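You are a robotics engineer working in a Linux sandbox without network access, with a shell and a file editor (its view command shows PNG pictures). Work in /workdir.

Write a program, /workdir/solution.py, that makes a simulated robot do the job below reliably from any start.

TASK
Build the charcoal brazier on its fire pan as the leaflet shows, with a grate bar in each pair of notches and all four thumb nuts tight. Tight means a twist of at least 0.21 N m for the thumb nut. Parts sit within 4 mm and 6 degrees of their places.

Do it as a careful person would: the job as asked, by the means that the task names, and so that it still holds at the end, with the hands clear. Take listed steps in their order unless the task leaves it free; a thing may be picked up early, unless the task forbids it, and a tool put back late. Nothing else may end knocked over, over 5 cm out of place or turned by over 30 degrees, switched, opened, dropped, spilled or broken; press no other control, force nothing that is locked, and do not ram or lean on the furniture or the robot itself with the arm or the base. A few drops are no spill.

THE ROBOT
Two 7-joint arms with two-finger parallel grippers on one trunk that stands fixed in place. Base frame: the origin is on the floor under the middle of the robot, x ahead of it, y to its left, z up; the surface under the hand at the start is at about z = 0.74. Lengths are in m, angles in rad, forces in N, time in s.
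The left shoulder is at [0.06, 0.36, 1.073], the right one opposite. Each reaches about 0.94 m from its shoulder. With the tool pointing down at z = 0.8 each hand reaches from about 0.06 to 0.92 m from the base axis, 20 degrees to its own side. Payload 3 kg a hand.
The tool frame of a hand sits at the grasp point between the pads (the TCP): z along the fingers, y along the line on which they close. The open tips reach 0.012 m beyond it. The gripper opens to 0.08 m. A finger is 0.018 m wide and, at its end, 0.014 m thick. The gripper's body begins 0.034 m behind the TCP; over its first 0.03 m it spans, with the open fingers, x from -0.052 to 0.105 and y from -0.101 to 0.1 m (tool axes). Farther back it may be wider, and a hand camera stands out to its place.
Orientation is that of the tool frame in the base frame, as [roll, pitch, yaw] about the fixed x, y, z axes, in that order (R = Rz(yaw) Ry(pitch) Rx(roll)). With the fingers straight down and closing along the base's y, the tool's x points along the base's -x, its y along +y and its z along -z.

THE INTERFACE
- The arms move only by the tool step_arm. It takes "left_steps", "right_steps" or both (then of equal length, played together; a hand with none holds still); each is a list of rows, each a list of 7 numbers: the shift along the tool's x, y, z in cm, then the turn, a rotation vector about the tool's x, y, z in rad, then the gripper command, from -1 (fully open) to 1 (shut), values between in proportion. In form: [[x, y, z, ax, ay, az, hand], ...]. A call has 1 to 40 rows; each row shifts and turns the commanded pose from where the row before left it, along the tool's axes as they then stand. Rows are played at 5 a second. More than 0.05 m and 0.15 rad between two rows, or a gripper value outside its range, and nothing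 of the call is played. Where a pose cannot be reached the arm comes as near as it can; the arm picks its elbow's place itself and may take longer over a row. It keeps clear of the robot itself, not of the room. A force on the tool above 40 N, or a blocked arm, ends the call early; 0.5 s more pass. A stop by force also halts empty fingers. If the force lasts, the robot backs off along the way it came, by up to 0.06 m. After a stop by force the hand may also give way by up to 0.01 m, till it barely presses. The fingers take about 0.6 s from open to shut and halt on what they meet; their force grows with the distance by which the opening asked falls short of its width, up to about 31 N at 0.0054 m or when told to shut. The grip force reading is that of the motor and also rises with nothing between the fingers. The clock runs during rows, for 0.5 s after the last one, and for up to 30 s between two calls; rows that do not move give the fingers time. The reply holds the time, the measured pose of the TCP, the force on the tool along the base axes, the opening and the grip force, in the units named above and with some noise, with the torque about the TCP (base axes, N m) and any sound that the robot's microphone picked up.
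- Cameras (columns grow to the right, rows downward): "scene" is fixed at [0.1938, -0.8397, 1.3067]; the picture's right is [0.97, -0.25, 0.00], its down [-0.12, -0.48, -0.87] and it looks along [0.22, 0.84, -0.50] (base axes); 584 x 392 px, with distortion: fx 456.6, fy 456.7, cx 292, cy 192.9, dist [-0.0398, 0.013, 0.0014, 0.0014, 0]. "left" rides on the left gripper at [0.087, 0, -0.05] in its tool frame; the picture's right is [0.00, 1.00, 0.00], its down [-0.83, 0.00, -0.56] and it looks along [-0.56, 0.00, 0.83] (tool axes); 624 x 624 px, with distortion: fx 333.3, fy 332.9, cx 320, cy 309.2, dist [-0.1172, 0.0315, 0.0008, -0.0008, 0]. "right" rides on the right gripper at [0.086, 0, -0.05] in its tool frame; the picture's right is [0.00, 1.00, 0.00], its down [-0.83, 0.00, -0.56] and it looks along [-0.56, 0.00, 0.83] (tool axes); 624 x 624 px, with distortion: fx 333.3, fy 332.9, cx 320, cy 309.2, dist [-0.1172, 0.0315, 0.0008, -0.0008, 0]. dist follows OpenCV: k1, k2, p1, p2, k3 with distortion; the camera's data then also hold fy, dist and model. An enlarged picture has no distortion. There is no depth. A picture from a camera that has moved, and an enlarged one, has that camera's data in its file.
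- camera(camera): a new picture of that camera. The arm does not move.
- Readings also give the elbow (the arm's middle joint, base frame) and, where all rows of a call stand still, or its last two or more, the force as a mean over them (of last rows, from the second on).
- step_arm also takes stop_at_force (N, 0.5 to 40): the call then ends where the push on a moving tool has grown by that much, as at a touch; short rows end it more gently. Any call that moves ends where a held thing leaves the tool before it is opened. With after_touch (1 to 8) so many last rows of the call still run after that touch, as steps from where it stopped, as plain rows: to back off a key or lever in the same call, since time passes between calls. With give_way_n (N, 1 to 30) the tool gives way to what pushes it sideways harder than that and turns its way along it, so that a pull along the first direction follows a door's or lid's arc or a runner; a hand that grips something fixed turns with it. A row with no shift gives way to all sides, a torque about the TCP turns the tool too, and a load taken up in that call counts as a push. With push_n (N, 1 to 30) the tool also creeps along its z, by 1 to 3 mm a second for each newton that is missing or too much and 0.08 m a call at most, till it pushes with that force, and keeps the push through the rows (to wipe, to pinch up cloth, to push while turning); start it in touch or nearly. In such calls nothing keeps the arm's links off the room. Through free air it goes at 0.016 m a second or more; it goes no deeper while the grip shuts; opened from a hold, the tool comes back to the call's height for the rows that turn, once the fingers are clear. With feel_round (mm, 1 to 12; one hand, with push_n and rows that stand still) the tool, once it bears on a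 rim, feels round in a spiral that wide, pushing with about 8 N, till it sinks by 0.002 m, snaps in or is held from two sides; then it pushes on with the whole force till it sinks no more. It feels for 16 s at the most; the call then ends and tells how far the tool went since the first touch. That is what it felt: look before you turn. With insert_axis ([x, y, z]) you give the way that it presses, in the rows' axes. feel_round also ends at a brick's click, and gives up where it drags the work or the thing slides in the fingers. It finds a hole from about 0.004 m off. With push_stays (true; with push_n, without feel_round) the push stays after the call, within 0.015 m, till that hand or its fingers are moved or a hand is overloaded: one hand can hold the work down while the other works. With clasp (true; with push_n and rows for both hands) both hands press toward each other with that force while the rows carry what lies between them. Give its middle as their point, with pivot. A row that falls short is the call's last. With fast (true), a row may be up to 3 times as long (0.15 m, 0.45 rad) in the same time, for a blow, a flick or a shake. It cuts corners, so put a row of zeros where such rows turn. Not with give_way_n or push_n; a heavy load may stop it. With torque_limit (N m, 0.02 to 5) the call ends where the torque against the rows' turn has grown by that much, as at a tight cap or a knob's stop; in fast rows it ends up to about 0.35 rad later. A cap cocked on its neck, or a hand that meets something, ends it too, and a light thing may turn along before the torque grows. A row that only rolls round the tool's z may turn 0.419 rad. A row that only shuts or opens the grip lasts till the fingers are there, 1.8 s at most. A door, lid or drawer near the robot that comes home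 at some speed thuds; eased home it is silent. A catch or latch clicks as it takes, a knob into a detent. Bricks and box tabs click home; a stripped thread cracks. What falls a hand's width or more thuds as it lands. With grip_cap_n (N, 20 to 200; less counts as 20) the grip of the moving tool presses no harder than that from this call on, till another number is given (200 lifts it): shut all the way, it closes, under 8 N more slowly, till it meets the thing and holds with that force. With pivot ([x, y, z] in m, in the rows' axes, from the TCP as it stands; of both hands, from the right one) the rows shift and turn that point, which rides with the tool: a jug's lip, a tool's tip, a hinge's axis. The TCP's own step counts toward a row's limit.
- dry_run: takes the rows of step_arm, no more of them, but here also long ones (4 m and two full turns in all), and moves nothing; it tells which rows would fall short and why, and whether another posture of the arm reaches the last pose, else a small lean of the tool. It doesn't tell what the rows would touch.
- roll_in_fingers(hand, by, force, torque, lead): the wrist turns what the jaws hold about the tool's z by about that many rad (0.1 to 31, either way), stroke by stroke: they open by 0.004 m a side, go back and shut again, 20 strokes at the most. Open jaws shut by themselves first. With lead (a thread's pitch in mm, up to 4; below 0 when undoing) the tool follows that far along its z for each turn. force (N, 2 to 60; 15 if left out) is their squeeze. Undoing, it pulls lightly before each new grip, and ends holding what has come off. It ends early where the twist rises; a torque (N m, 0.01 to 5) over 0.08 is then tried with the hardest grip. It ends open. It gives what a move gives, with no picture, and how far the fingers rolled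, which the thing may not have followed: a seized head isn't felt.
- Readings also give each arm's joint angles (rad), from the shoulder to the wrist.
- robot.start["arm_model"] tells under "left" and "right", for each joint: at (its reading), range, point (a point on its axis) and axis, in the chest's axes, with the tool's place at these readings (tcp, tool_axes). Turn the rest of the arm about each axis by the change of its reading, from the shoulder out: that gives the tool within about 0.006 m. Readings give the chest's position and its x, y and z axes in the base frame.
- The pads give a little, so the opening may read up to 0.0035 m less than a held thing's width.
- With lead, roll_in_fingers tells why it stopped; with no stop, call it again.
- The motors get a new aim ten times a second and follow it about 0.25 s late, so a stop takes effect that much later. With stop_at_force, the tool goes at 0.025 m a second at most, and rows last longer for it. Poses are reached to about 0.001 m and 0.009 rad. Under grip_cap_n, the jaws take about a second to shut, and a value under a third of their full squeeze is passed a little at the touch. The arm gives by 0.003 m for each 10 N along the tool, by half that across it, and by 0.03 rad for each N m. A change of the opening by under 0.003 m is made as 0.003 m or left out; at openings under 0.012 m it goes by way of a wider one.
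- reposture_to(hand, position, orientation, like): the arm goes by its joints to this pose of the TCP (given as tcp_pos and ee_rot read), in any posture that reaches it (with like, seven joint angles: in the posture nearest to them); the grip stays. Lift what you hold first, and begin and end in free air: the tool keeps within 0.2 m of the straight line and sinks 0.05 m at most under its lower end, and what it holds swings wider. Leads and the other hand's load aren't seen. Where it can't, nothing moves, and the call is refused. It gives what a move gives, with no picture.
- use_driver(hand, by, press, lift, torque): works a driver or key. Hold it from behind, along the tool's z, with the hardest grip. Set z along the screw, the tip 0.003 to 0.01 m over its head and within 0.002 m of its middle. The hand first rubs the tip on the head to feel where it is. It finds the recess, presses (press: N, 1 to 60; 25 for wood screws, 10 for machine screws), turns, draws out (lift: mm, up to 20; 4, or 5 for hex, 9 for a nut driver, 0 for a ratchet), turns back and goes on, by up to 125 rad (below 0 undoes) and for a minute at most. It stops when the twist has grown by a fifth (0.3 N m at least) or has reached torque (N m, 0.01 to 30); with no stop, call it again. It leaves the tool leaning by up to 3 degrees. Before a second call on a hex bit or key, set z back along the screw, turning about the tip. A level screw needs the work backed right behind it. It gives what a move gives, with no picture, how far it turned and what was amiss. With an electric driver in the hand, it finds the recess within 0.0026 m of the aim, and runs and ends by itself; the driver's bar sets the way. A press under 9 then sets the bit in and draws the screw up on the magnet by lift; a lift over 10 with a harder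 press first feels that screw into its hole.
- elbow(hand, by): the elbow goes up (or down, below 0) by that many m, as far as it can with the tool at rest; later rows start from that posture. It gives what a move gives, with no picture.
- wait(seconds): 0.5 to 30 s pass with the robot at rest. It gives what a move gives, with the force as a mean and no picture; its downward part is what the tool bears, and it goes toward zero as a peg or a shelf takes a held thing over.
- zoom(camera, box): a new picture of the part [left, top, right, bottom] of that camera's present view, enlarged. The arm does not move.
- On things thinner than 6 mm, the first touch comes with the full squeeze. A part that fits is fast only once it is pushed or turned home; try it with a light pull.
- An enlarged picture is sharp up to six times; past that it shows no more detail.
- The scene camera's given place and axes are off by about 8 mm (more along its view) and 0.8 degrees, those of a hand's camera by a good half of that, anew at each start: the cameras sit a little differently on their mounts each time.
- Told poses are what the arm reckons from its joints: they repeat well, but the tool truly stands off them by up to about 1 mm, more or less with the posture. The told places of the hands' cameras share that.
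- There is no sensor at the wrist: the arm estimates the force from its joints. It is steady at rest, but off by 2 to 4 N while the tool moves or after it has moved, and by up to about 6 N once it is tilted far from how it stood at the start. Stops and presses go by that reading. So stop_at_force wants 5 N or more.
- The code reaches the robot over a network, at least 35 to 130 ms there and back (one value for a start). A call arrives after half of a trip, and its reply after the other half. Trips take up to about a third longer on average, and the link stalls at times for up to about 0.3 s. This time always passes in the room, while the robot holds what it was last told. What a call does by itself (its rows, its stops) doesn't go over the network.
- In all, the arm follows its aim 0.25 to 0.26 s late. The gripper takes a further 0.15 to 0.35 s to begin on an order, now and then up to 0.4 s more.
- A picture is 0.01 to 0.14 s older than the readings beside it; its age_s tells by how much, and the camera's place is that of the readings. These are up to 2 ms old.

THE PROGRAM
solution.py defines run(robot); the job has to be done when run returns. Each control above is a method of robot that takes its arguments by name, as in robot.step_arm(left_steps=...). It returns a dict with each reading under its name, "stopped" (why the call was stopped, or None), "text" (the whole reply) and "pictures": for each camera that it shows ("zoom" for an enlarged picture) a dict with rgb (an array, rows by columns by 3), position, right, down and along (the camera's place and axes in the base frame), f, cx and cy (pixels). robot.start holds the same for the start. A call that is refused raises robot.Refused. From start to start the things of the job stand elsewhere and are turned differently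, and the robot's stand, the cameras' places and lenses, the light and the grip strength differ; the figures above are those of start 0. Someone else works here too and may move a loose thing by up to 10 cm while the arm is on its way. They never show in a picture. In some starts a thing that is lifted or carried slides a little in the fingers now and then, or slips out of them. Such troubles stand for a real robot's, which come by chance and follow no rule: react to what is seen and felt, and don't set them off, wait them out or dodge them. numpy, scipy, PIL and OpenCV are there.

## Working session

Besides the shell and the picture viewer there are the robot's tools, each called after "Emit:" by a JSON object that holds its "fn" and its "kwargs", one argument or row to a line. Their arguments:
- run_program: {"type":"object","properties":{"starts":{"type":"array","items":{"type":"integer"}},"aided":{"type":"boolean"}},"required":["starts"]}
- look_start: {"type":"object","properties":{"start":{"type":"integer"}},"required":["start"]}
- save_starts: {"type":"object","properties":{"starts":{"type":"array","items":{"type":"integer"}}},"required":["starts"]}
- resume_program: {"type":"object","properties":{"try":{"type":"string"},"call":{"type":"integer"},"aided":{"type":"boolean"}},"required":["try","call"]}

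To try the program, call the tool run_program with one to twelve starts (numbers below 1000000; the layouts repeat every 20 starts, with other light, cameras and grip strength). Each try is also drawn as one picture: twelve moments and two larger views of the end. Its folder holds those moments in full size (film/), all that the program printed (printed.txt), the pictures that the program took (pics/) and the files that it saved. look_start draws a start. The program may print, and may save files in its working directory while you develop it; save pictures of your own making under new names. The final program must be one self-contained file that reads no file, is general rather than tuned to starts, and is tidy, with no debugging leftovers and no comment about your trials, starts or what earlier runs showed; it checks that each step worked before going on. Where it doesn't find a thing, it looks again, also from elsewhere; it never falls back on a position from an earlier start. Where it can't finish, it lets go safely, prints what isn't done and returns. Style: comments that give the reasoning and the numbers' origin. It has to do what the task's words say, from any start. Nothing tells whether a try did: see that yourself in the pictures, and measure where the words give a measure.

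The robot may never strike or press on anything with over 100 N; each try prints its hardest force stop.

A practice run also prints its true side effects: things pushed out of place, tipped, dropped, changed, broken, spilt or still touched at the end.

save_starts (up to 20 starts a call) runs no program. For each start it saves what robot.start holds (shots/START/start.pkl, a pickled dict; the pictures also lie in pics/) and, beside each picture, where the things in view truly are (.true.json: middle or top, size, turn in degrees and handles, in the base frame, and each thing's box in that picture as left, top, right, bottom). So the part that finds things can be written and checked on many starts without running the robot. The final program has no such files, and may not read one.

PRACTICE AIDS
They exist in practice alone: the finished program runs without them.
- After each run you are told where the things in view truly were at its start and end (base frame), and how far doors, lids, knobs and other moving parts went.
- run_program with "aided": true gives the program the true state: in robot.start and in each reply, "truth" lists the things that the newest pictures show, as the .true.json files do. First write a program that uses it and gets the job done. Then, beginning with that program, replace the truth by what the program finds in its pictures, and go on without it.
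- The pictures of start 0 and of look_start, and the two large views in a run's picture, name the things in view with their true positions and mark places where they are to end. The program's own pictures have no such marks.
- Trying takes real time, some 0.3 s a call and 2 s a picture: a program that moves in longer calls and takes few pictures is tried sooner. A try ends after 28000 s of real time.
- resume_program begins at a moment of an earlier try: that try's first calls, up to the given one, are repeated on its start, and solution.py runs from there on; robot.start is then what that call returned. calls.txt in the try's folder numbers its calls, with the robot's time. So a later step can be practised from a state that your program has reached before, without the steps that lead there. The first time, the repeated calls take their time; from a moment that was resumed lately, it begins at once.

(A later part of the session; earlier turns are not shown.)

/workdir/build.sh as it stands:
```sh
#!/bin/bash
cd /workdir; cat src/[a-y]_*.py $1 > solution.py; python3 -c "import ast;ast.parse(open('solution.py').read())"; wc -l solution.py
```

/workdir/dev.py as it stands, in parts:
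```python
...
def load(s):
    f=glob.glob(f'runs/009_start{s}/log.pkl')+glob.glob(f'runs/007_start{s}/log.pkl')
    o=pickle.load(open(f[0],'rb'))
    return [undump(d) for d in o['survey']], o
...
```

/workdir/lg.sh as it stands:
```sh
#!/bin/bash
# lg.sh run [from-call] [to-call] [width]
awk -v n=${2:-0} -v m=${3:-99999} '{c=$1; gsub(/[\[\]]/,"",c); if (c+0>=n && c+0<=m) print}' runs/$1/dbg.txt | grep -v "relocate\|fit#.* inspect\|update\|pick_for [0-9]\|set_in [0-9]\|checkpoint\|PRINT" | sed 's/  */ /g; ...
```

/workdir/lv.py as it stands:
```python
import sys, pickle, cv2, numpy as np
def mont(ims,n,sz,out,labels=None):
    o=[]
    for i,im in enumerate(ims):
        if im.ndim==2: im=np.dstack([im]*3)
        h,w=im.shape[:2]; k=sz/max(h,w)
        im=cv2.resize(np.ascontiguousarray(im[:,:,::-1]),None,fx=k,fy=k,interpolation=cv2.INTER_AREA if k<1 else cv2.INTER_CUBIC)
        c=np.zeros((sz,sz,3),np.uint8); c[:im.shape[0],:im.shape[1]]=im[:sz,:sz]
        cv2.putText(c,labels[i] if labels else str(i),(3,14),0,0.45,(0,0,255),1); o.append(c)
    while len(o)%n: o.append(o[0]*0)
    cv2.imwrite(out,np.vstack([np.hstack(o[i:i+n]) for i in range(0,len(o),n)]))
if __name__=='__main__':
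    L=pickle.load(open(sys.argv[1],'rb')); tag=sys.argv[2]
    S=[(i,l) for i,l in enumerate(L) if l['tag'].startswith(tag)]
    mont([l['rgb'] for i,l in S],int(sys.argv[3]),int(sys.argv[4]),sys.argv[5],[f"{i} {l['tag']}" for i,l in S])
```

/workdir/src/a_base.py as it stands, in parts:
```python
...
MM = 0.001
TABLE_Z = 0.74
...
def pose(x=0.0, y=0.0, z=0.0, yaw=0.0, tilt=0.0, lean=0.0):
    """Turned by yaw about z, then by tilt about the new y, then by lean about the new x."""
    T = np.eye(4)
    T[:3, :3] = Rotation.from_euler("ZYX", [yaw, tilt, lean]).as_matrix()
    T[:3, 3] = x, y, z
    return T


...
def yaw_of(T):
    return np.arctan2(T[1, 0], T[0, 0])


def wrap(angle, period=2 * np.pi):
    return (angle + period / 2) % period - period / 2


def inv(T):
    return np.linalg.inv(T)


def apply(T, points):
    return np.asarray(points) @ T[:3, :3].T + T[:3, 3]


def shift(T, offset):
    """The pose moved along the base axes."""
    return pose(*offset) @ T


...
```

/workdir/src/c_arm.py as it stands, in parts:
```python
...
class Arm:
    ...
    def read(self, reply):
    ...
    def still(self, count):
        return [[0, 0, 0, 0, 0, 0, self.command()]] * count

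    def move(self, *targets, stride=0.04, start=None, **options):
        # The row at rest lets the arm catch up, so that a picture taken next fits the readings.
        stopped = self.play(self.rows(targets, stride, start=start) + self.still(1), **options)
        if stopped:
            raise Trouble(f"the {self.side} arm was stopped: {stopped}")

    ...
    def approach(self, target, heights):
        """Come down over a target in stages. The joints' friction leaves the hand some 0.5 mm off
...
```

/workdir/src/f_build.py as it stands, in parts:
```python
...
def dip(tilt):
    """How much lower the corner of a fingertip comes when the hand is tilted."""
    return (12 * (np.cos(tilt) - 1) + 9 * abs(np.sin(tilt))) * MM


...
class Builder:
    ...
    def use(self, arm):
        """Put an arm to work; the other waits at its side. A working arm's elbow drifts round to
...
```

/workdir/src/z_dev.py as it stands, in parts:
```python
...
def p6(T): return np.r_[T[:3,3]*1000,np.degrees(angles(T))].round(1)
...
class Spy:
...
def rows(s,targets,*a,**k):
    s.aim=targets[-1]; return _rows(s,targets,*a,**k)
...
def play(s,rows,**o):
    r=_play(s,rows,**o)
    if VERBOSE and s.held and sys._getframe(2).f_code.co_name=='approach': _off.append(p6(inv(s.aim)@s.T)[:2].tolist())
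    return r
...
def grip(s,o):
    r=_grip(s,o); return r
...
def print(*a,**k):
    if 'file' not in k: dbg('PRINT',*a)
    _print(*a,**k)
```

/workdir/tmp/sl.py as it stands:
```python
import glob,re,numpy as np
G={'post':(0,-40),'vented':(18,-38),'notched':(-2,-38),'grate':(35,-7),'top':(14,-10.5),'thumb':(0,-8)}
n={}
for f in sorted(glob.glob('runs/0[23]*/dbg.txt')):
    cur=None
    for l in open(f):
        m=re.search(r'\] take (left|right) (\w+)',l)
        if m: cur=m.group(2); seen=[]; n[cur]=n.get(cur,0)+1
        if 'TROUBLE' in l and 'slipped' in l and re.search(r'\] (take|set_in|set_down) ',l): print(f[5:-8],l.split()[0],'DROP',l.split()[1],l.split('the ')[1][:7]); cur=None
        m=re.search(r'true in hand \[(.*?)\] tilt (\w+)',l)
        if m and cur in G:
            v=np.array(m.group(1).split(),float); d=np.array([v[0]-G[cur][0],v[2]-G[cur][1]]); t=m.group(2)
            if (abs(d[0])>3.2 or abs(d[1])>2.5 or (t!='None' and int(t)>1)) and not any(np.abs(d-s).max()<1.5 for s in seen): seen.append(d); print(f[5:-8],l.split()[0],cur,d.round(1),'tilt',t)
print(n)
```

```bash
cd /workdir; ./py tmp/sl.py; for s in 1 10 102 112 116 117 109 4 108 118 119; do echo == $s; grep -a "PRINT" runs/032_start$s/dbg.txt | cut -c1-110 | uniq -f1 -c; done
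```

```text
022_start0 [194] DROP take post sl
022_start0 [355] vented [-5.1  0.8] tilt 0
022_start0 [377] vented [-9.  -5.4] tilt 7
022_start0 [506] vented [7.4 7.7] tilt 15
022_start0 [545] vented [-9.8  1.2] tilt 4
022_start0 [616] vented [-14.1   1.5] tilt 0
022_start0 [638] vented [-31.1   5.5] tilt 27
022_start1 [397] notched [-3.8  0.9] tilt 0
022_start1 [419] notched [-32.1  23.1] tilt 55
022_start11 [193] DROP take post sl
022_start11 [340] post [-0.7 -3.1] tilt 1
022_start11 [516] notched [2.4 2.6] tilt 0
022_start11 [532] notched [7.1 3. ] tilt 6
022_start11 [554] notched [22.4  8.9] tilt 33
022_start12 [355] vented [-3.7  2. ] tilt 0
022_start12 [396] notched [0.5 3. ] tilt 0
022_start13 [387] vented [0.4 1.9] tilt 3
022_start3 [365] vented [-3.3  0.3] tilt 1
022_start4 [306] vented [-3.4  1.2] tilt 0
022_start4 [322] vented [-1.4  2.7] tilt 2
022_start4 [350] vented [-3.1  3.2] tilt 0
022_start4 [461] vented [-3.4  1.9] tilt 0
022_start6 [143] post [0.7 2.8] tilt 0
022_start6 [231] DROP take post sl
022_start6 [279] post [1.  3.3] tilt 1
023_start0 [355] vented [-6.8  1.7] tilt 0
025_start6 [298] post [0.4 3.1] tilt 1
025_start6 [481] post [1.1 2.6] tilt 0
026_start0 [171] post [-1.7 -3.4] tilt 0
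026_start0 [693] DROP set_down grate b
026_start1 [424] vented [  0.2 -12.5] tilt 0
026_start11 [751] grate [ 1.6 -1.3] tilt 2
026_start11 [799] top [ 0.4 -2.3] tilt 2
026_start11 [857] top [-0.3 -3.9] tilt 3
026_start11 [861] DROP set_in top rai
026_start11 [925] thumb [-0.6  3.2] tilt 0
026_start13 [285] post [0.3 2.7] tilt 0
026_start13 [608] grate [1.1 3.4] tilt 0
026_start13 [857] grate [ -0.5 -51.9] tilt 0
026_start13 [1036] thumb [0.5 3.1] tilt 1
026_start14 [635] grate [0.7 2.7] tilt 0
026_start14 [683] grate [0.7 2.9] tilt 0
026_start6 [151] post [-0.1  2.8] tilt 0
026_start6 [193] post [0.6 2.7] tilt 1
026_start6 [253] post [-0.9  3.5] tilt 0
026_start6 [319] post [1.6 3.1] tilt 0
026_start6 [589] vented [1.1 2.9] tilt 0
026_start6 [643] notched [0.1 2.7] tilt 0
026_start6 [733] notched [-0.7  2.7] tilt 0
026_start6 [786] grate [0.9 3.9] tilt 0
026_start6 [834] grate [0.6 3.4] tilt 0
026_start6 [981] grate [0.9 1. ] tilt 2
026_start6 [1057] top [-0.8  2.9] tilt 0
026_start6 [1259] thumb [0.  4.2] tilt 0
029_start0 [967] grate [ -1.4 -52.6] tilt 0
029_start0 [1330] DROP set_in thumb n
029_start0 [1395] thumb [2.4 0.8] tilt 180
030_start1 [192] DROP take post sl
030_start1 [383] DROP set_in post sl
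030_start10 [723] grate [  0.8 -53.2] tilt 0
030_start11 [295] DROP set_down post sl
030_start11 [517] vented [-1.2 -5. ] tilt 3
030_start11 [714] grate [-0.8 -1.5] tilt 2
030_start11 [809] grate [ -0.3 -52.1] tilt 0
030_start11 [927] grate [ 0.5 -1.7] tilt 2
030_start11 [1164] DROP set_in top rai
030_start11 [1227] top [-0.2  0.6] tilt 180
030_start11 [1506] DROP take thumb n
030_start5 [462] notched [-4.  -0.6] tilt 1
030_start5 [576] grate [-1.2 -2.7] tilt 2
030_start5 [892] DROP set_in thumb n
030_start7 [574] grate [-1.4 -2. ] tilt 2
030_start7 [821] top [ 0.3 -1.8] tilt 2
030_start7 [982] DROP set_in thumb n
030_start7 [1046] DROP set_in thumb n
030_start7 [1108] DROP take thumb n
031_start5 [1284] DROP take upturne
032_start1 [619] grate [ 0.5 -3.3] tilt 3
032_start1 [801] DROP set_in grate b
032_start1 [867] DROP set_down grate b
032_start1 [933] DROP set_in grate b
032_start1 [1000] grate [0.2 0. ] tilt 90
032_start10 [846] DROP take top rai
032_start102 [178] DROP set_in post sl
032_start102 [595] notched [-0.4 -3.7] tilt 0
032_start102 [1097] grate [-1.2 -1.9] tilt 3
032_start102 [1251] top [-1.6 -3.4] tilt 2
032_start102 [1590] DROP set_in thumb n
032_start109 [176] DROP take post sl
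032_start109 [244] DROP set_in post sl
032_start109 [397] DROP take post sl
032_start109 [549] DROP set_in post sl
032_start109 [637] post [-0.4  0.5] tilt 180
032_start109 [1023] DROP take grate b
032_start109 [1219] DROP set_in top rai
032_start112 [231] DROP set_in post sl
032_start112 [560] DROP set_in notched
032_start112 [668] notched [ 2.1 -8.2] tilt 1
032_start112 [791] notched [ 1.1 -7.1] tilt 0
032_start112 [800] DROP set_down notched
032_start117 [308] DROP set_in post sl
{'thumb': 142, 'post': 159, 'vented': 79, 'notched': 56, 'grate': 135, 'top': 48, 'fallen': 7, 'upturned': 1}
== 1
      1 [730] PRINT Setback: the grate bar is no longer where it was.
      3 [801] PRINT Setback: the grate bar slipped out of the fingers.
      8 [1029] PRINT Setback: no grate bar was found that can be taken.
      1 [1344] PRINT FAILED
      1 [1348] PRINT END 11
== 10
      1 [846] PRINT Setback: the top rail slipped out of the fingers.
      1 [1211] PRINT END 18
== 102
      1 [178] PRINT Setback: the post slipped out of the fingers.
      1 [597] PRINT Setback: the notched side plate has slid in the fingers.
      2 [750] PRINT Setback: no notched side plate was found that can be taken.
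      1 [982] PRINT Setback: the grate bar is no longer where it was.
      1 [1504] PRINT Setback: the right arm was stopped: stopped in row 18 (right hand): the force on the tool changed
      1 [1590] PRINT Setback: the thumb nut slipped out of the fingers.
      1 [1689] PRINT END 18
== 112
      1 [231] PRINT Setback: the post slipped out of the fingers.
      1 [560] PRINT Setback: the notched side plate slipped out of the fingers.
      2 [670] PRINT Setback: the notched side plate has slid in the fingers.
      1 [800] PRINT Setback: the notched side plate slipped out of the fingers.
      4 [878] PRINT Setback: no notched side plate was found that can be taken.
      1 [1109] PRINT FAILED
      1 [1113] PRINT END 6
== 116
      8 [364] PRINT Setback: the vented wind plate has slid in the fingers.
      1 [1179] PRINT FAILED
      1 [1193] PRINT END 4
== 117
      1 [308] PRINT Setback: the post slipped out of the fingers.
      2 [354] PRINT Setback: no post was found that can be taken.
      1 [455] PRINT Setback: the fallen post is no longer where it was.
      2 [501] PRINT Setback: no post was found that can be taken.
      1 [599] PRINT Setback: the fallen post is no longer where it was.
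      1 [645] PRINT Setback: no post was found that can be taken.
      1 [645] PRINT FAILED
      1 [650] PRINT END 3
== 109
      4 [176] PRINT Setback: the post slipped out of the fingers.
      1 [1023] PRINT Setback: the grate bar slipped out of the fingers.
      1 [1219] PRINT Setback: the top rail slipped out of the fingers.
      1 [1590] PRINT END 18
== 4
      1 [1185] PRINT END 18
== 108
      1 [1095] PRINT END 18
== 118
      1 [1109] PRINT END 18
== 119
      1 [1090] PRINT END 18
```

```bash
cd /workdir; ./lg.sh 032_start112 520 810 190 | grep -v "dry\|sight\|unwind" | head -70; sed -n 548,563p runs/032_start112/calls.txt | cut -c1-200
```

```text
[520] lower -0.2 [] [0.8 0.1 -0.2 -0.1 -0.3 -0.2] [-0.5 0.7 0.7]
[530] inspect [1.1 -0.1 -0. 0. 0. 0. ]
[539] measure_pan [400.5 159.5 -0.1] [0.67, 0.58, 0.72, 0.7] #88
[556] take right notched side plate [507.9 -154.1 73.2] w 0.0024 g 27.3 F [-0.7 -0.5 -1.1]
[556] detours [[[550.0, -24.0], [551.0, 344.0]]] 4
[560] step_arm right p [0.5092 -0.1527 0.9601] F [-1.3, 0.4, 0.2] w 0.0 | the held thing left the tool; the commanded pose is now the measured one
[560] set_in TROUBLE the notched side plate slipped out of the fingers
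[570] measure_pan [400.6 159.3 -0.1] [0.73, 0.6, 0.49, 0.52] #95
[596] fit#96 find_plates rack 0.23 [-0.8 0.2 0. 0.7 0. 0. ]
[606] inspect [0.3 0.4 0.4 -0.9 0. 0. ]
[614] inspect [-0. -0.2 0.3 0. 0. 0. ]
[622] inspect [0.5 -0.6 -0. 0.6 0. 0. ]
[630] inspect [0.6 0.1 0.1 0.3 0. 0. ]
[638] inspect None
[646] measure_pan [400.4 159.3 -0.1] [0.68, 0.59, 0.72, 0.72] #110
[663] take right notched side plate [511.2 -153.5 73.3] w 0.0024 g 26.9 F [-0.7 -0.3 -2.8]
[663] detours [[[550.0, 342.0]]] 4
[668] true in hand [0.1 -0.1 -46.2] tilt 1
[670] fit#114 held 0.76 [-2.6 -39. ] -> [-0.3 0.8 -43.9 -0.5 -2.7 0. ]
[670] fit#115 held 0.75 [-2.6 -39. ] -> [-4.4 1.4 -52.5 -0.1 3.3 -0. ]
[670] set_in TROUBLE the notched side plate has slid in the fingers
[670] detours [[[553.0, 346.0]]] 4
[673] detours [[[553.0, 346.0]]] 4
[679] lower 16.7 [] [0.6 -0.6 16.7 -0.1 0. -0. ] [-1.5 0.7 0.7]
[681] lower -1.4 [] [0.6 -0.9 -1.4 -0.1 0. -0. ] [-1.3 -0.9 1.3]
[683] set_down [511.2 -153.5 791. 73.3 0. 0. ]
[693] measure_pan [400.3 159.2 -0.1] [0.68, 0.58, 0.41, 0.52] #119
[719] fit#120 find_plates rack 0.26 [0.2 -6.2 0. -0.3 0. 0. ]
[729] inspect [0.4 0.4 0.2 -0.8 0. 0. ]
[737] inspect [0.2 0. -0. -0.5 0. 0. ]
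[745] inspect [0.8 -0.4 0.3 0.7 0. 0. ]
[753] inspect [0.9 0.4 -0. 0.2 0. 0. ]
[761] inspect None
[769] measure_pan [400.4 159.3 -0.1] [0.68, 0.58, 0.72, 0.7] #134
[786] take right notched side plate [458.1 -139.2 73.4] w 0.0024 g 26.9 F [-1.3 0.2 -1.7]
[786] detours [[[550.0, -25.0], [551.0, 343.0]]] 4
[791] true in hand [-0.9 -0.6 -45.1] tilt 0
[793] fit#138 held 0.75 [-2.4 -39.5] -> [-1. 0.7 -44.8 -0.2 -0.3 0. ]
[793] fit#139 held 0.76 [-2.4 -39.5] -> [0.2 0.5 -43.2 -0.4 -2.4 0. ]
[793] set_in TROUBLE the notched side plate has slid in the fingers
[793] detours [[[553.0, 345.0], [552.0, -23.0]]] 4
[796] detours [[[553.0, 345.0], [552.0, -23.0]]] 4
[800] step_arm right p [0.4478 -0.0522 0.9987] F [-0.6, 0.9, 0.1] w 0.0 | heard: thud stopped in row 13 (right hand): the held thing left the tool; the commanded pose is now the measured one
[800] set_down TROUBLE the notched side plate slipped out of the fingers
[801] step_arm right p [0.4476 -0.052 0.999 ] F [-0.6, 0.4, 0.2] w 0.0101 | heard: thud
[810] measure_pan [400.5 159.1 -0.1] [0.7, 0.6, 0.47, 0.48] #143
548 734.0 s dry_run
549 736.9 s step_arm
550 737.0 s camera
551 741.9 s step_arm
552 742.0 s camera
553 743.3 s step_arm
554 745.3 s step_arm
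555 747.1 s step_arm
556 748.5 s step_arm
557 748.7 s dry_run
558 748.8 s dry_run
559 749.1 s dry_run
560 750.3 s step_arm
561 751.9 s step_arm
562 753.5 s step_arm
563 755.7 s reposture_to
```

```bash
cd /workdir; ./lg.sh 032_start10 0 9999 250 | grep -i "stop\|force\|leant" | head; ./lg.sh 032_start102 1470 1510 250 | grep -v "dry" | tail -20
```

```text
[845] step_arm left p [0.4763 0.3803 0.7545] F [1.7, 1.7, -0.3] w 0.0257 | stops so far: 1, the hardest at 40 N the force on the tool passed its limit at 40 N (the readings are from after the stop); the commanded pose is now the measured one
[935] step_arm left p [0.4635 -0.0544 0.8684] F [3.1, 1.2, -3.7] w 0.0257 | went: [-0.0006, 0.0014, -0.008] stops so far: 1, the hardest at 40 N it sank and bears again, or is held from two sides; the commanded pose is now the measured one
[1032] roll_in_fingers right p [0.3552 0.1761 0.8825] F [0.0, -1.1, -0.6] w 0.0434 | stops so far: 1, the hardest at 40 N fingers rolled: 18.85 strokes: 7
[1033] roll_in_fingers right p [0.3548 0.1756 0.8791] F [0.9, -1.4, 0.5] w 0.0422 | stops so far: 1, the hardest at 40 N fingers rolled: 15.708 strokes: 6
[1034] roll_in_fingers right p [0.3549 0.1753 0.8781] F [-1.1, -1.8, 1.0] w 0.0422 | stops so far: 1, the hardest at 40 N fingers rolled: 3.211 strokes: 4 stopped: the twist at the wrist rose to the torque asked for
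[1082] roll_in_fingers left p [0.5442 0.1753 0.8823] F [1.0, 0.2, -0.7] w 0.0422 | stops so far: 1, the hardest at 40 N fingers rolled: 18.326 strokes: 7
[1083] roll_in_fingers left p [0.5443 0.1748 0.8804] F [2.6, 1.1, 1.0] w 0.0422 | stops so far: 1, the hardest at 40 N fingers rolled: 16.232 strokes: 6
[1084] roll_in_fingers left p [0.544 0.1749 0.881 ] F [1.5, 0.9, -0.8] w 0.0425 | stops so far: 1, the hardest at 40 N fingers rolled: 8.447 strokes: 7 stopped: the twist at the wrist rose to the torque asked for
[1137] roll_in_fingers right p [0.5447 -0.0549 0.881 ] F [-1.1, -2.6, 2.3] w 0.0434 | stops so far: 1, the hardest at 40 N fingers rolled: 18.675 strokes: 7
[1138] roll_in_fingers right p [0.545 -0.0541 0.8785] F [-2.5, -2.6, 2.1] w 0.0422 | stops so far: 1, the hardest at 40 N fingers rolled: 15.708 strokes: 6
[1470] step_arm left p [0.5943 -0.1069 0.8841] F [1.0, -0.4, 1.6] w 0.0273 | went: [-0.0008, 0.001, -0.0078] it sank and bears again, or is held from two sides; the commanded pose is now the measured one
[1471] lower -0.7 [] [-1.3 -0.6 -0.7 0. -0.1 -0.1] [0. -0.2 4.5]
[1472] roll_in_fingers left p [0.5938 -0.1058 0.8796] F [-0.6, -1.6, 0.3] w 0.0423 | fingers rolled: 18.5 strokes: 7
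[1473] roll_in_fingers left p [0.5936 -0.1062 0.877 ] F [-0.2, -0.9, 0.9] w 0.0423 | fingers rolled: 15.708 strokes: 6
[1474] roll_in_fingers left p [0.5936 -0.1052 0.8764] F [0.3, 0.7, 1.5] w 0.0423 | fingers rolled: 4.259 strokes: 4 stopped: the twist at the wrist rose to the torque asked for
[1484] holds_fast True
[1493] inspect [-0.5 0. 0.9 0. 0. 0. ]
[1497] unwind right
[1504] take TROUBLE the right arm was stopped: stopped in row 18 (right hand): FORCE
[1504] shunt TROUBLE the right arm was stopped: stopped in row 18 (right hand): FORCE
[1504] pick_for TROUBLE the right arm was stopped: stopped in row 18 (right hand): FORCE
[1507] unwind right
```

```bash
cd /workdir; awk '{c=$1; gsub(/[\[\]]/,"",c); if (c+0>=828 && c+0<=850) print}' runs/032_start10/dbg.txt | cut -c1-260; echo; awk '{c=$1; gsub(/[\[\]]/,"",c); if (c+0>=1493 && c+0<=1505) print}' runs/032_start102/dbg.txt | cut -c1-260; ls runs/032_start102/pics | tail -3; ls runs/032_start10
```

```text
[828]   fit#134 inspect grate bar 0.81 [-0.1  0.   0.2 -0.3  0.   0. ]
[828]   fit#135 inspect grate bar 0.81 [-0.6  0.  -7.9 -0.2 -0.   0. ]
[828] inspect [-0.1  0.   0.2 -0.3  0.   0. ] 2s
[829] checkpoint 12
[830] pick_for 0s
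[837] measure_pan [450.3  59.2  -0. ] [0.66, 0.58, 0.8, 0.69] #139 0s
[840]   fit#140 relocate top rail 0.88 [-0.3  0.3  0.   0.1  0.   0. ]
[842]   fit#141 relocate top rail 0.84 [0.  0.1 0.  0.  0.  0. ]
[845]    step_arm left p [0.4763 0.3803 0.7545] F [1.7, 1.7, -0.3] w 0.0257 |  stops so far: 1, the hardest at 40 N stopped in row 1 (left hand): the force on the tool passed its limit at 40 N (the readings are from after the stop); the commanded pose is now t
[846] take TROUBLE the top rail slipped out of the fingers
[846] PRINT Setback: the top rail slipped out of the fingers.
[850] unwind left 0s

[1493]   fit#266 inspect thumb nut 0.71 [-0.5  0.   0.7  0.   0.   0. ]
[1493]   fit#267 inspect thumb nut 0.71 [-0.5  0.  -7.1  0.   0.   0. ]
[1493] inspect [-0.5  0.   0.9  0.   0.   0. ] 0s
[1494] checkpoint 17
[1497] unwind right 0s
[1503]   fit#268 relocate thumb nut 0.83 [1.  0.3 0.  0.  0.  0. ]
[1503]   fit#269 relocate upturned nut 0.35 [1.4 2.9 0.  0.  0.  0. ]
[1504] take TROUBLE the right arm was stopped: stopped in row 18 (right hand): the force on the tool changed by as much as was asked
[1504] shunt TROUBLE the right arm was stopped: stopped in row 18 (right hand): the force on the tool changed by as much as was asked
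[1504] pick_for TROUBLE the right arm was stopped: stopped in row 18 (right hand): the force on the tool changed by as much as was asked
[1504] PRINT Setback: the right arm was stopped: stopped in row 18 (right hand): the force on the tool changed by as much as was asked.
987_zoom.png
988_zoom.json
988_zoom.png
calls.txt
ck1049.pkl
ck1104.pkl
ck1159.pkl
ck1207.pkl
ck135.pkl
ck223.pkl
ck270.pkl
ck312.pkl
ck354.pkl
ck416.pkl
ck478.pkl
ck541.pkl
ck603.pkl
ck652.pkl
ck704.pkl
ck753.pkl
ck829.pkl
ck947.pkl
ck999.pkl
dbg.txt
film
film.png
fit001.jpg
fit002.jpg
fit003.jpg
fit003.pkl
fit004.jpg
fit005.jpg
fit005.pkl
fit006.jpg
fit007.jpg
fit007.pkl
fit008.jpg
fit009.jpg
fit009.pkl
fit010.jpg
fit011.jpg
fit012.jpg
fit013.jpg
fit014.jpg
fit015.jpg
fit016.jpg
fit016.pkl
fit017.jpg
fit017.pkl
fit018.jpg
fit018.pkl
fit019.jpg
fit019.pkl
fit020.jpg
fit021.jpg
fit022.jpg
fit023.jpg
fit023.pkl
fit024.jpg
fit025.jpg
fit026.jpg
fit026.pkl
fit027.jpg
fit027.pkl
fit028.jpg
fit028.pkl
fit029.jpg
fit029.pkl
fit030.jpg
fit031.jpg
fit032.jpg
fit033.jpg
fit033.pkl
fit034.jpg
fit035.jpg
fit036.jpg
fit036.pkl
fit037.jpg
fit037.pkl
fit038.jpg
fit038.pkl
fit039.jpg
fit039.pkl
fit040.jpg
fit041.jpg
fit042.jpg
fit043.jpg
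fit043.pkl
fit044.jpg
fit045.jpg
fit046.jpg
fit046.pkl
fit047.jpg
fit047.pkl
fit048.jpg
fit048.pkl
fit049.jpg
fit049.pkl
fit050.jpg
fit051.jpg
fit051.pkl
fit052.jpg
fit053.jpg
fit053.pkl
fit054.jpg
fit055.jpg
fit056.jpg
fit057.jpg
fit057.pkl
fit058.jpg
fit058.pkl
fit059.jpg
fit059.pkl
fit060.jpg
fit060.pkl
fit061.jpg
fit062.jpg
fit062.pkl
fit063.jpg
fit064.jpg
fit064.pkl
fit065.jpg
fit066.jpg
fit067.jpg
fit068.jpg
fit068.pkl
fit069.jpg
fit069.pkl
fit070.jpg
fit070.pkl
fit071.jpg
fit071.pkl
fit072.jpg
fit073.jpg
fit073.pkl
fit074.jpg
fit075.jpg
fit076.jpg
fit077.jpg
fit077.pkl
fit078.jpg
fit079.jpg
fit079.pkl
fit080.jpg
fit080.pkl
fit081.jpg
fit081.pkl
fit082.jpg
fit082.pkl
fit083.jpg
fit084.jpg
fit085.jpg
fit086.jpg
fit086.pkl
fit087.jpg
fit088.jpg
fit088.pkl
fit089.jpg
fit089.pkl
fit090.jpg
fit090.pkl
fit091.jpg
fit091.pkl
fit092.jpg
fit092.pkl
fit093.jpg
fit093.pkl
fit094.jpg
fit095.jpg
fit096.jpg
fit097.jpg
fit097.pkl
fit098.jpg
fit099.jpg
fit100.jpg
fit100.pkl
fit101.jpg
fit101.pkl
fit102.jpg
fit102.pkl
fit103.jpg
fit103.pkl
fit104.jpg
fit105.jpg
fit106.jpg
fit107.jpg
fit108.jpg
fit109.jpg
fit110.jpg
fit110.pkl
fit111.jpg
fit111.pkl
fit112.jpg
fit112.pkl
fit113.jpg
fit113.pkl
fit114.jpg
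fit115.jpg
fit116.jpg
fit117.jpg
fit118.jpg
fit119.jpg
fit120.jpg
fit120.pkl
fit121.jpg
fit121.pkl
fit122.jpg
fit122.pkl
fit123.jpg
fit123.pkl
fit124.jpg
fit125.jpg
fit126.jpg
fit127.jpg
fit128.jpg
fit129.jpg
fit130.jpg
fit131.jpg
fit132.jpg
fit132.pkl
fit133.jpg
fit133.pkl
fit134.jpg
fit134.pkl
fit135.jpg
fit135.pkl
fit136.jpg
fit137.jpg
fit137.pkl
fit138.jpg
fit139.jpg
fit140.jpg
fit141.jpg
fit142.jpg
fit143.jpg
fit144.jpg
fit145.jpg
fit145.pkl
fit146.jpg
fit146.pkl
fit147.jpg
fit147.pkl
fit148.jpg
fit149.jpg
fit149.pkl
fit150.jpg
fit151.jpg
fit152.jpg
fit153.jpg
fit154.jpg
fit154.pkl
fit155.jpg
fit155.pkl
fit156.jpg
fit156.pkl
fit157.jpg
fit157.pkl
fit158.jpg
fit159.jpg
fit160.jpg
fit161.jpg
fit161.pkl
fit162.jpg
fit163.jpg
fit164.jpg
fit164.pkl
fit165.jpg
fit165.pkl
fit166.jpg
fit166.pkl
fit167.jpg
fit167.pkl
fit168.jpg
fit169.jpg
fit169.pkl
fit170.jpg
fit171.jpg
fit172.jpg
fit172.pkl
fit173.jpg
fit174.jpg
fit174.pkl
fit175.jpg
fit175.pkl
fit176.jpg
fit176.pkl
fit177.jpg
fit177.pkl
fit178.jpg
fit178.pkl
fit179.jpg
fit180.jpg
fit181.jpg
fit182.jpg
fit183.jpg
fit183.pkl
fit184.jpg
fit185.jpg
fit185.pkl
fit186.jpg
fit186.pkl
fit187.jpg
fit187.pkl
fit188.jpg
fit188.pkl
fit189.jpg
fit189.pkl
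fit190.jpg
fit191.jpg
fit192.jpg
fit193.jpg
fit194.jpg
fit194.pkl
fit195.jpg
fit196.jpg
fit196.pkl
fit197.jpg
fit197.pkl
fit198.jpg
fit198.pkl
fit199.jpg
fit199.pkl
fit200.jpg
fit200.pkl
fit201.jpg
fit202.jpg
fit203.jpg
fit204.jpg
fit205.jpg
fit206.jpg
fit206.pkl
fit207.jpg
fit208.jpg
fit208.pkl
fit209.jpg
fit209.pkl
fit210.jpg
fit210.pkl
fit211.jpg
fit211.pkl
fit212.jpg
fit212.pkl
pics
printed.txt
solution.py
```

```bash
cd /workdir; cat src/z_exp.py | head -40; cat dev.py | head -40; ./py - <<'E'
import pickle,json,glob
d=json.load(open(sorted(glob.glob('/workdir/shots/1/pics/*scene.true.json'))[0]))
for t in (d if isinstance(d,list) else d.get('things',d))[:30]: print(str(t)[:170])
E
```

```text
def run(robot):
  try:
    b=begin(robot); L,R=b.arms
    def shot(n):
        cv2.imwrite(n+'.png',robot.camera(camera='scene')['pictures']['scene']['rgb'][:,:,::-1])
    def rep(a,T,like):
        t=T[:3,:3]@OVER
        r=a.read(b.robot.reposture_to(hand=a.side,position=T[:3,3].tolist(),orientation=Rotation.from_matrix(t).as_euler('xyz').tolist(),like=like))
        dbg('rep',a.side,a.joints,p6(a.told),r[a.side+'_elbow'])
    park=lambda a: rep(a,pose(0.23,a.sign*0.83,CRUISE,a.sign*1.2),[0,-0.4,-1.1,2.16,-0.38,1.19,0.27])
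    ready=lambda a: rep(a,pose(0.5,a.sign*0.25,CRUISE),[0.25,0,0,2.1,0,1.0,0.25])
    b.arm.rise(CRUISE-b.arm.T[2,3])
    for a in sorted(b.arms,key=lambda a:a is not b.arm): park(a)
    Arm.crowds=lambda s,T:False
    b.arm=L; ready(L)
    for x,y in ((0.305,-0.275),(0.305,-0.34),(0.28,-0.30)):
      for yaw in (-np.pi/2,0,np.pi):
        T=pose(x,y,0.885,yaw)
        try: ok=b.visit(T)
        except Trouble as e: ok=str(e)
        dbg('visit',x,y,yaw,ok,L.joints,L.force)
        if yaw==0: shot(f'near{y}')
    L.rise(CRUISE-L.T[2,3]); park(L); b.arm=R; ready(R)
    for tilt,x in ((0,0.36),(0.3,0.28)):
        R.asked=0.044
        b.travel(pose(x,-0.36,0.79,0,tilt))
        last=R.approach(pose(x,-0.36,0.7595,0,tilt),[0.02,0]); f0=R.force
        for z in np.arange(0.759,0.749,-0.0005):
            T=pose(x,-0.36,z,0,tilt); s=R.play(R.rows([T],0.01,start=last)+R.still(2)); last=T
            dbg('touch',tilt,round(z*1000,1),'told',p6(R.told)[2:],R.force-f0,s)
            if s or (R.force-f0)[2]>5: break
        dbg('grip',R.grip(0.02),R.force-f0,p6(R.told)[2]); dbg('grip',R.grip(0.044),R.force-f0,p6(R.told)[2])
        R.play(R.rows([shift(R.T,[0,0,0.03])],0.01)); dbg('rise',p6(R.told)[2])
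  except Exception: print(traceback.format_exc()[-700:])
import glob, pickle, numpy as np, cv2, sys
np.set_printoptions(precision=4, suppress=True, linewidth=200)
exec(''.join(open(f).read() for f in sorted(glob.glob('src/[a-y]_*.py'))), globals())
from lv import mont
FLIPD=np.diag([-1.,1,-1])
class FakeArm:
    def __init__(s,l,errors=None):
        s.told=np.eye(4); s.told[:3,:3]=l['R']@FLIPD; s.told[:3,3]=l['p']; s.opening=l['w']; s.errors=np.zeros(13) if errors is None else errors
    def joint_axes(s): return np.zeros((7,6))
def draw(view,things,screens=(),col=(0,255,255),im=None):
    im=((view.rgb/255.)**0.75*255).astype(np.uint8) if im is None else im
    for t in things:
        e=view.edges_of(t.shape,t.T,[s for s in screens if s is not t])
        for u,v in view.project(apply(t.T,e[:,:3])): cv2.circle(im,(int(u*16),int(v*16)),12,col,-1,cv2.LINE_AA,4)
    return im
def undump(d):
    v=View.__new__(View); v.__dict__.update(d); v.fields={}; return v
def load(s):
    f=glob.glob(f'runs/009_start{s}/log.pkl')+glob.glob(f'runs/007_start{s}/log.pkl')
    o=pickle.load(open(f[0],'rb'))
    return [undump(d) for d in o['survey']], o
def ray(v,uv):
    p=cv2.undistortPoints(np.array([[uv]],float),np.array([[v.f[0],0,v.centre[0]],[0,v.f[1],v.centre[1]],[0,0,1]]),None if v.dist is None else np.array(v.dist))[0,0]
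    d=v.T[:3,:3]@np.r_[p,1]; return v.eye,d/np.linalg.norm(d)
def tri(obs):
    A=0;b=0
    for v,uv in obs:
        e,d=ray(v,uv); M=np.eye(3)-np.outer(d,d); A=A+M; b=b+M@e
    return np.linalg.solve(A,b)
def onz(v,uv,z):
    e,d=ray(v,uv); return e+d*(z-e[2])/d[2]
STARTS=[0,1,2,3,4,5,6,7,8,9,11,12,13,14]
SH={x.name:x for x in (POST,WIND,SIDE,BAR,RAIL,NUT,STUD,PAN,RACK,LEAFLET,FALLEN,UPTURNED)}
def p6(T): return np.r_[T[:3,3]*1000,np.degrees(angles(T))].round(1)
def loadfit(run,n):
    V,name,T,fr,scr,about,step,R,m=pickle.load(open(f'runs/{run}/fit{n:03d}.pkl','rb'))
    return [undump(v) for v in V],SH[name],T,[Thing(SH[a],b) for a,b in scr],R
import json
def picview(run,name,errors=None):
    j=json.load(open(f'runs/{run}/pics/{name}.json')); j['rgb']=cv2.imread(f'runs/{run}/pics/{name}.png')[:,:,::-1].copy()
{'name': 'grooved post', 'centre': [0.4, -0.129, 0.785], 'size': [0.026, 0.026, 0.09], 'yaw': -32.0, 'tilt': 0, 'foot_top_z': [0.74, 0.83], 'box': [363, 112, 379, 141]}
{'name': 'grate bar', 'centre': [0.293, 0.426, 0.748], 'size': [0.248, 0.016, 0.016], 'yaw': -84.0, 'tilt': 0, 'foot_top_z': [0.74, 0.756], 'box': [268, 248, 326, 345]}
{'name': 'grooved post', 'centre': [0.393, -0.263, 0.785], 'size': [0.026, 0.026, 0.09], 'yaw': 95.0, 'tilt': 0, 'foot_top_z': [0.74, 0.83], 'box': [384, 90, 399, 120]}
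{'name': 'grate bar', 'centre': [0.338, 0.405, 0.748], 'size': [0.248, 0.016, 0.016], 'yaw': -90.0, 'tilt': 0, 'foot_top_z': [0.74, 0.756], 'box': [252, 236, 319, 323]}
{'name': 'grooved post', 'centre': [0.406, -0.359, 0.785], 'size': [0.026, 0.026, 0.09], 'yaw': -45.0, 'tilt': 0, 'foot_top_z': [0.74, 0.83], 'box': [394, 75, 408, 103]}
{'name': 'grate bar', 'centre': [0.387, 0.39, 0.748], 'size': [0.248, 0.016, 0.016], 'yaw': 93.0, 'tilt': 0, 'foot_top_z': [0.74, 0.756], 'box': [241, 222, 303, 306]}
{'name': 'grooved post', 'centre': [0.313, -0.241, 0.785], 'size': [0.026, 0.026, 0.09], 'yaw': -63.0, 'tilt': 0, 'foot_top_z': [0.74, 0.83], 'box': [404, 103, 420, 132]}
{'name': 'grate bar', 'centre': [0.43, 0.422, 0.748], 'size': [0.248, 0.016, 0.016], 'yaw': -88.0, 'tilt': 0, 'foot_top_z': [0.74, 0.756], 'box': [215, 222, 283, 307]}
{'name': 'vented wind plate', 'centre': [0.556, -0.218, 0.791], 'size': [0.214, 0.003, 0.086], 'yaw': -89.0, 'tilt': 0, 'foot_top_z': [0.748, 0.834], 'box': [322, 70, 357
{'name': 'notched side plate', 'centre': [0.466, -0.219, 0.791], 'size': [0.174, 0.003, 0.086], 'yaw': -89.0, 'tilt': 0, 'foot_top_z': [0.748, 0.834], 'box': [350, 79, 37
{'name': 'top rail', 'centre': [0.478, 0.408, 0.744], 'size': [0.216, 0.026, 0.008], 'yaw': -94.0, 'tilt': 0, 'foot_top_z': [0.74, 0.748], 'box': [204, 217, 273, 285]}
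{'name': 'vented wind plate', 'centre': [0.601, -0.217, 0.791], 'size': [0.214, 0.003, 0.086], 'yaw': -89.0, 'tilt': 0, 'foot_top_z': [0.748, 0.834], 'box': [311, 64, 345
{'name': 'notched side plate', 'centre': [0.511, -0.218, 0.791], 'size': [0.174, 0.003, 0.086], 'yaw': -89.0, 'tilt': 0, 'foot_top_z': [0.748, 0.834], 'box': [337, 75, 36
{'name': 'top rail', 'centre': [0.654, 0.467, 0.744], 'size': [0.216, 0.026, 0.008], 'yaw': 142.0, 'tilt': 0, 'foot_top_z': [0.74, 0.748], 'box': [162, 199, 183, 270]}
{'name': 'thumb nut', 'centre': [0.602, 0.273, 0.747], 'size': [0.029, 0.029, 0.014], 'yaw': -60.0, 'tilt': 0, 'foot_top_z': [0.74, 0.754], 'box': [230, 186, 241, 196]}
{'name': 'thumb nut', 'centre': [0.601, 0.119, 0.747], 'size': [0.029, 0.029, 0.014], 'yaw': -126.0, 'tilt': 0, 'foot_top_z': [0.74, 0.754], 'box': [264, 154, 274, 163]}
```

```bash
cd /workdir; cat > src/z_exp.py <<'E'
def run(robot):
  try:
    b=Builder(Spy(robot)); _B[0]=b; L,R=b.arms
    def truth(name,near):
        t=robot.camera(camera=b.arm.side)['truth']
        c=min((x for x in t if x['name'].endswith(name)),key=lambda x:np.linalg.norm(np.array(x['centre'])[:2]-near[:2]))
        return pose(*c['centre'],np.radians(c['yaw'])),c['tilt']
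    def drag(name,near,top,opening,yaw,tilt,motion,n,stride=5*MM):
        a=b.arm; a.asked=0.05; a.move(shift(a.T,[0,0,0.05])); a.move(pose(near[0],near[1],0.93,yaw,0))
        T,_=truth(name,np.array(near)); yaw=yaw+wrap(yaw_of(T)+np.pi/2-yaw,np.pi) if name!='nut' else yaw
        H=pose(*T[:2,3],TABLE_Z+top+12*MM+dip(tilt),yaw,tilt); H=shift(H,[*(-apply(H,[9*MM*np.sign(tilt),0,-12*MM])+H[:3,3])[:2],0])
        a.asked=opening; a.move(shift(H,[0,0,0.03])); a.move(shift(H,[0,0,0.004]),stride=0.01)
        f0=a.force
        a.play(a.still(6),push_n=n); z=a.T[2,3]-H[2,3]; f1=a.force-f0
        M=pose(*T[:3,3])@motion@inv(pose(*T[:3,3])); S=a.T
        s=a.play(a.rows([M@a.T],stride)+a.still(2),push_n=n); f2=a.force-f0; E=a.T
        a.move(shift(a.T,[0,0,0.13]))
        T2,t=truth(name,(M@T)[:3,3])
        print(name,'op',opening,'tilt',tilt,'n',n,'z',round(z*1000,1),f1.round(0),f2.round(0),s,'hand',(p6(E)-p6(S))[:4],'part',(p6(T2)-p6(T))[:4],t)
        return T2[:3,3]
    b.use(L)
    p=drag('bar',(0.43,0.422),0.013,0.05,0,0,pose(0,-0.05),8)
    p=drag('bar',p,0.013,0.05,0,0.5,pose(0,0.05),8)
    p=drag('rail',(0.654,0.467),0.008,0.05,-1.5,0,pose(-0.02,0.02,0,0.3),8)
    p=drag('rail',p,0.008,0.05,-1.2,0.5,pose(0.02,-0.02,0,-0.3),12)
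    p=drag('nut',(0.602,0.273),0.014,0.0,0,0,pose(-0.04,0),8)
    p=drag('nut',p,0.014,0.0,0,0.5,pose(0,0.04),8)
    p=drag('bar',(0.293,0.426),0.013,0.05,0,0,pose(-0.03,0,0,0.1),8)
    p=drag('bar',p,0.013,0.05,0,0.5,pose(0.02,0,0,-0.1),8)
    # plate: stand on the table, regrip, then let it fall over and drag it
    b.use(R); a=R; a.asked=0.0145
    a.move(pose(0.466,-0.219,0.95,np.pi/2)); T,_=truth('side plate',np.array([0.466,-0.219])); T=T@pose(yaw=np.pi*(yaw_of(T)<0))
    G=T@pose(0,0,48*MM); a.move(shift(G,[0,0,0.03])); a.approach(G,[0.02,0]); a.grip(0); print('w',a.opening)
    a.move(shift(G,[0,0,0.12]),stride=0.02)
    S=pose(0.42,-0.50,TABLE_Z+81*MM,0.3,0.04); a.move(pose(0.42,-0.50,0.96,0.3,0.04)); a.move(shift(S,[0,0,0.03]))
    S=pose(0.42,-0.50,TABLE_Z+81*MM,0.3); f0=a.force
    s=a.play(a.still(12),push_n=8); print('down',p6(a.T),a.force-f0,s,truth('side plate',S[:3,3])[1])
    a.grip(0.0145); T,t=truth('side plate',S[:3,3]); print('open',p6(T),t)
    a.approach(S,[0]); a.grip(0); T,t=truth('side plate',S[:3,3]); print('regrip',a.opening,p6(inv(a.T)@T),t)
    a.move(shift(S,[0,0,0.05])@pose(lean=0.5)); a.grip(0.05); a.move(pose(0.42,-0.5,0.97,0.3)); T,t=truth('side plate',S[:3,3]); print('flat',p6(T),t)
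    p=drag('side plate',T[:3,3],0.0025,0.05,0,0,pose(-0.04,0,0,0.2),8)
    cv2.imwrite('scene.png',robot.camera(camera='scene')['pictures']['scene']['rgb'][:,:,::-1])
  except Exception: print(traceback.format_exc()[-700:])
E
./build.sh "src/z_dev.py src/z_exp.py"
```

```text
1888 solution.py
```

Emit:
{"fn": "run_program", "kwargs": {
  "starts": [1],
  "aided": true
}}

```text
start 1: the program ran to its end; ended at 94 s after 60 calls; force stops 0; side effects: none; picture: runs/033_start1/film.png
truly, at the start (base frame, m): grooved post middle [0.4, -0.129, 0.785], turned -32.0 degrees; grate bar middle [0.293, 0.426, 0.748], turned -84.0 degrees; grooved post middle [0.393, -0.263, 0.785], turned 95.0 degrees; grate bar middle [0.338, 0.405, 0.748], turned -90.0 degrees; grooved post middle [0.406, -0.359, 0.785], turned -45.0 degrees; grate bar middle [0.387, 0.39, 0.748], turned 93.0 degrees; grooved post middle [0.313, -0.241, 0.785], turned -63.0 degrees; grate bar middle [0.43, 0.422, 0.748], turned -88.0 degrees; vented wind plate middle [0.556, -0.218, 0.791], turned -89.0 degrees; notched side plate middle [0.466, -0.219, 0.791], turned -89.0 degrees; top rail middle [0.478, 0.408, 0.744], turned -94.0 degrees; vented wind plate middle [0.601, -0.217, 0.791], turned -89.0 degrees; notched side plate middle [0.511, -0.218, 0.791], turned -89.0 degrees; top rail middle [0.654, 0.467, 0.744], turned 142.0 degrees; thumb nut middle [0.602, 0.273, 0.747], turned -60.0 degrees; thumb nut middle [0.601, 0.119, 0.747], turned -126.0 degrees
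truly, at the end (base frame, m): grooved post middle [0.4, -0.129, 0.785], turned -32.0 degrees; grate bar middle [0.293, 0.426, 0.748], turned -84.0 degrees; grooved post middle [0.393, -0.263, 0.785], turned 95.0 degrees; grate bar middle [0.338, 0.405, 0.748], turned -90.0 degrees; grooved post middle [0.406, -0.359, 0.785], turned -45.0 degrees; grate bar middle [0.387, 0.39, 0.748], turned 93.0 degrees; grooved post middle [0.313, -0.241, 0.785], turned -63.0 degrees; grate bar middle [0.43, 0.42, 0.748], turned -88.0 degrees; vented wind plate middle [0.556, -0.218, 0.791], turned -89.0 degrees; notched side plate middle [0.466, -0.219, 0.791], turned -89.0 degrees; top rail middle [0.478, 0.408, 0.744], turned -94.0 degrees; vented wind plate middle [0.601, -0.217, 0.791], turned -89.0 degrees; notched side plate middle [0.511, -0.218, 0.791], turned -89.0 degrees; top rail middle [0.641, 0.478, 0.744], turned 149.0 degrees; thumb nut middle [0.567, 0.312, 0.747], turned -60.0 degrees; thumb nut middle [0.601, 0.119, 0.747], turned -126.0 degrees
bar op 0.05 tilt 0 n 8 z 0.3 [-2.  1.  7.] [-1.  4.  6.] None hand [  0.6 -49.6  -0.1   0.1] part [  0. -49.   0.   0.] 0
bar op 0.05 tilt 0.5 n 8 z 0.1 [2. 1. 4.] [ 1. -1.  6.] None hand [-1.  50.   0.1  0. ] part [ 0. 47.  0.  0.] 0
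rail op 0.05 tilt 0 n 8 z 0.2 [-4.  0.  8.] [3. 0. 6.] None hand [-17.8  19.2  -0.1  17.2] part [-16.  12.   0.   8.] 0
rail op 0.05 tilt 0.5 n 12 z 0.2 [-4. -3. 11.] [-3.  0. 11.] None hand [ 20.6 -18.7   0.  -17.1] part [ 3. -1.  0. -1.] 0
nut op 0.0 tilt 0 n 8 z 0.3 [-2.  1.  6.] [8. 3. 8.] None hand [-34.7   1.2   0.1   0.4] part [-35.   0.   0.   0.] 0
nut op 0.0 tilt 0.5 n 8 z 0.2 [2. 1. 9.] [ 1. -0.  9.] None hand [-0.3 39.4 -0.1  0.1] part [ 0. 39.  0.  0.] 0
873, in run
    p=drag('bar',(0.293,0.426),0.013,0.05,0,0,pose(-0.03,0,0,0.1),8)
  File "solution.py", line 1854, in drag
    a=b.arm; a.asked=0.05; a.move(shift(a.T,[0,0,0.05])); a.move(pose(near[0],near[1],0.93,yaw,0))
                                                          ~~~~~~^^^^^^^^^^^^^^^^^^^^^^^^^^^^^^^^^^
  File "solution.py", line 618, in move
    stopped = self.play(self.rows(targets, stride, start=start) + self.still(1), **options)
  File "solution.py", line 1795, in play
    r=_play(s,rows,**o)
  File "solution.py", line 610, in play
    raise Trouble(f"the {self.side} arm could not reach where it was sent")
<run_path>.Trouble: the left arm could not reach where it was sent
```

```bash
cd /workdir; ./py - <<'E'
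s=open('src/z_exp.py').read()
a=s.index("    p=drag('bar',(0.43"); z=s.index("    # plate")
s=s[:a]+"""    p=(0.654,0.467)
    for tilt,n,m,op in ((0,8,(-0.02,-0.025),0.05),(0.5,8,(0.02,0.025),0.05),(0.5,15,(-0.02,-0.025),0.05),(0,15,(0.02,0.025),0.0),(0.5,15,(0.025,-0.02),0.0),(0.25,15,(-0.025,0.02),0.0)):
        p=drag('rail',p,0.008,op,-1.5,tilt,pose(*m),n)
    p=drag('rail',(0.478,0.408),0.008,0.05,0,0,pose(0.03,0),12)
    p=drag('bar',(0.43,0.422),0.013,0.05,0,0,pose(0.025,0),8)
    p=drag('bar',p,0.013,0.05,0,0.5,pose(-0.025,0),12)
    p=drag('bar',p,0.013,0.05,0,0.5,pose(0.025,0),12)
"""+s[z:]
open('src/z_exp.py','w').write(s)
E
./build.sh "src/z_dev.py src/z_exp.py"
```

```text
1887 solution.py
```

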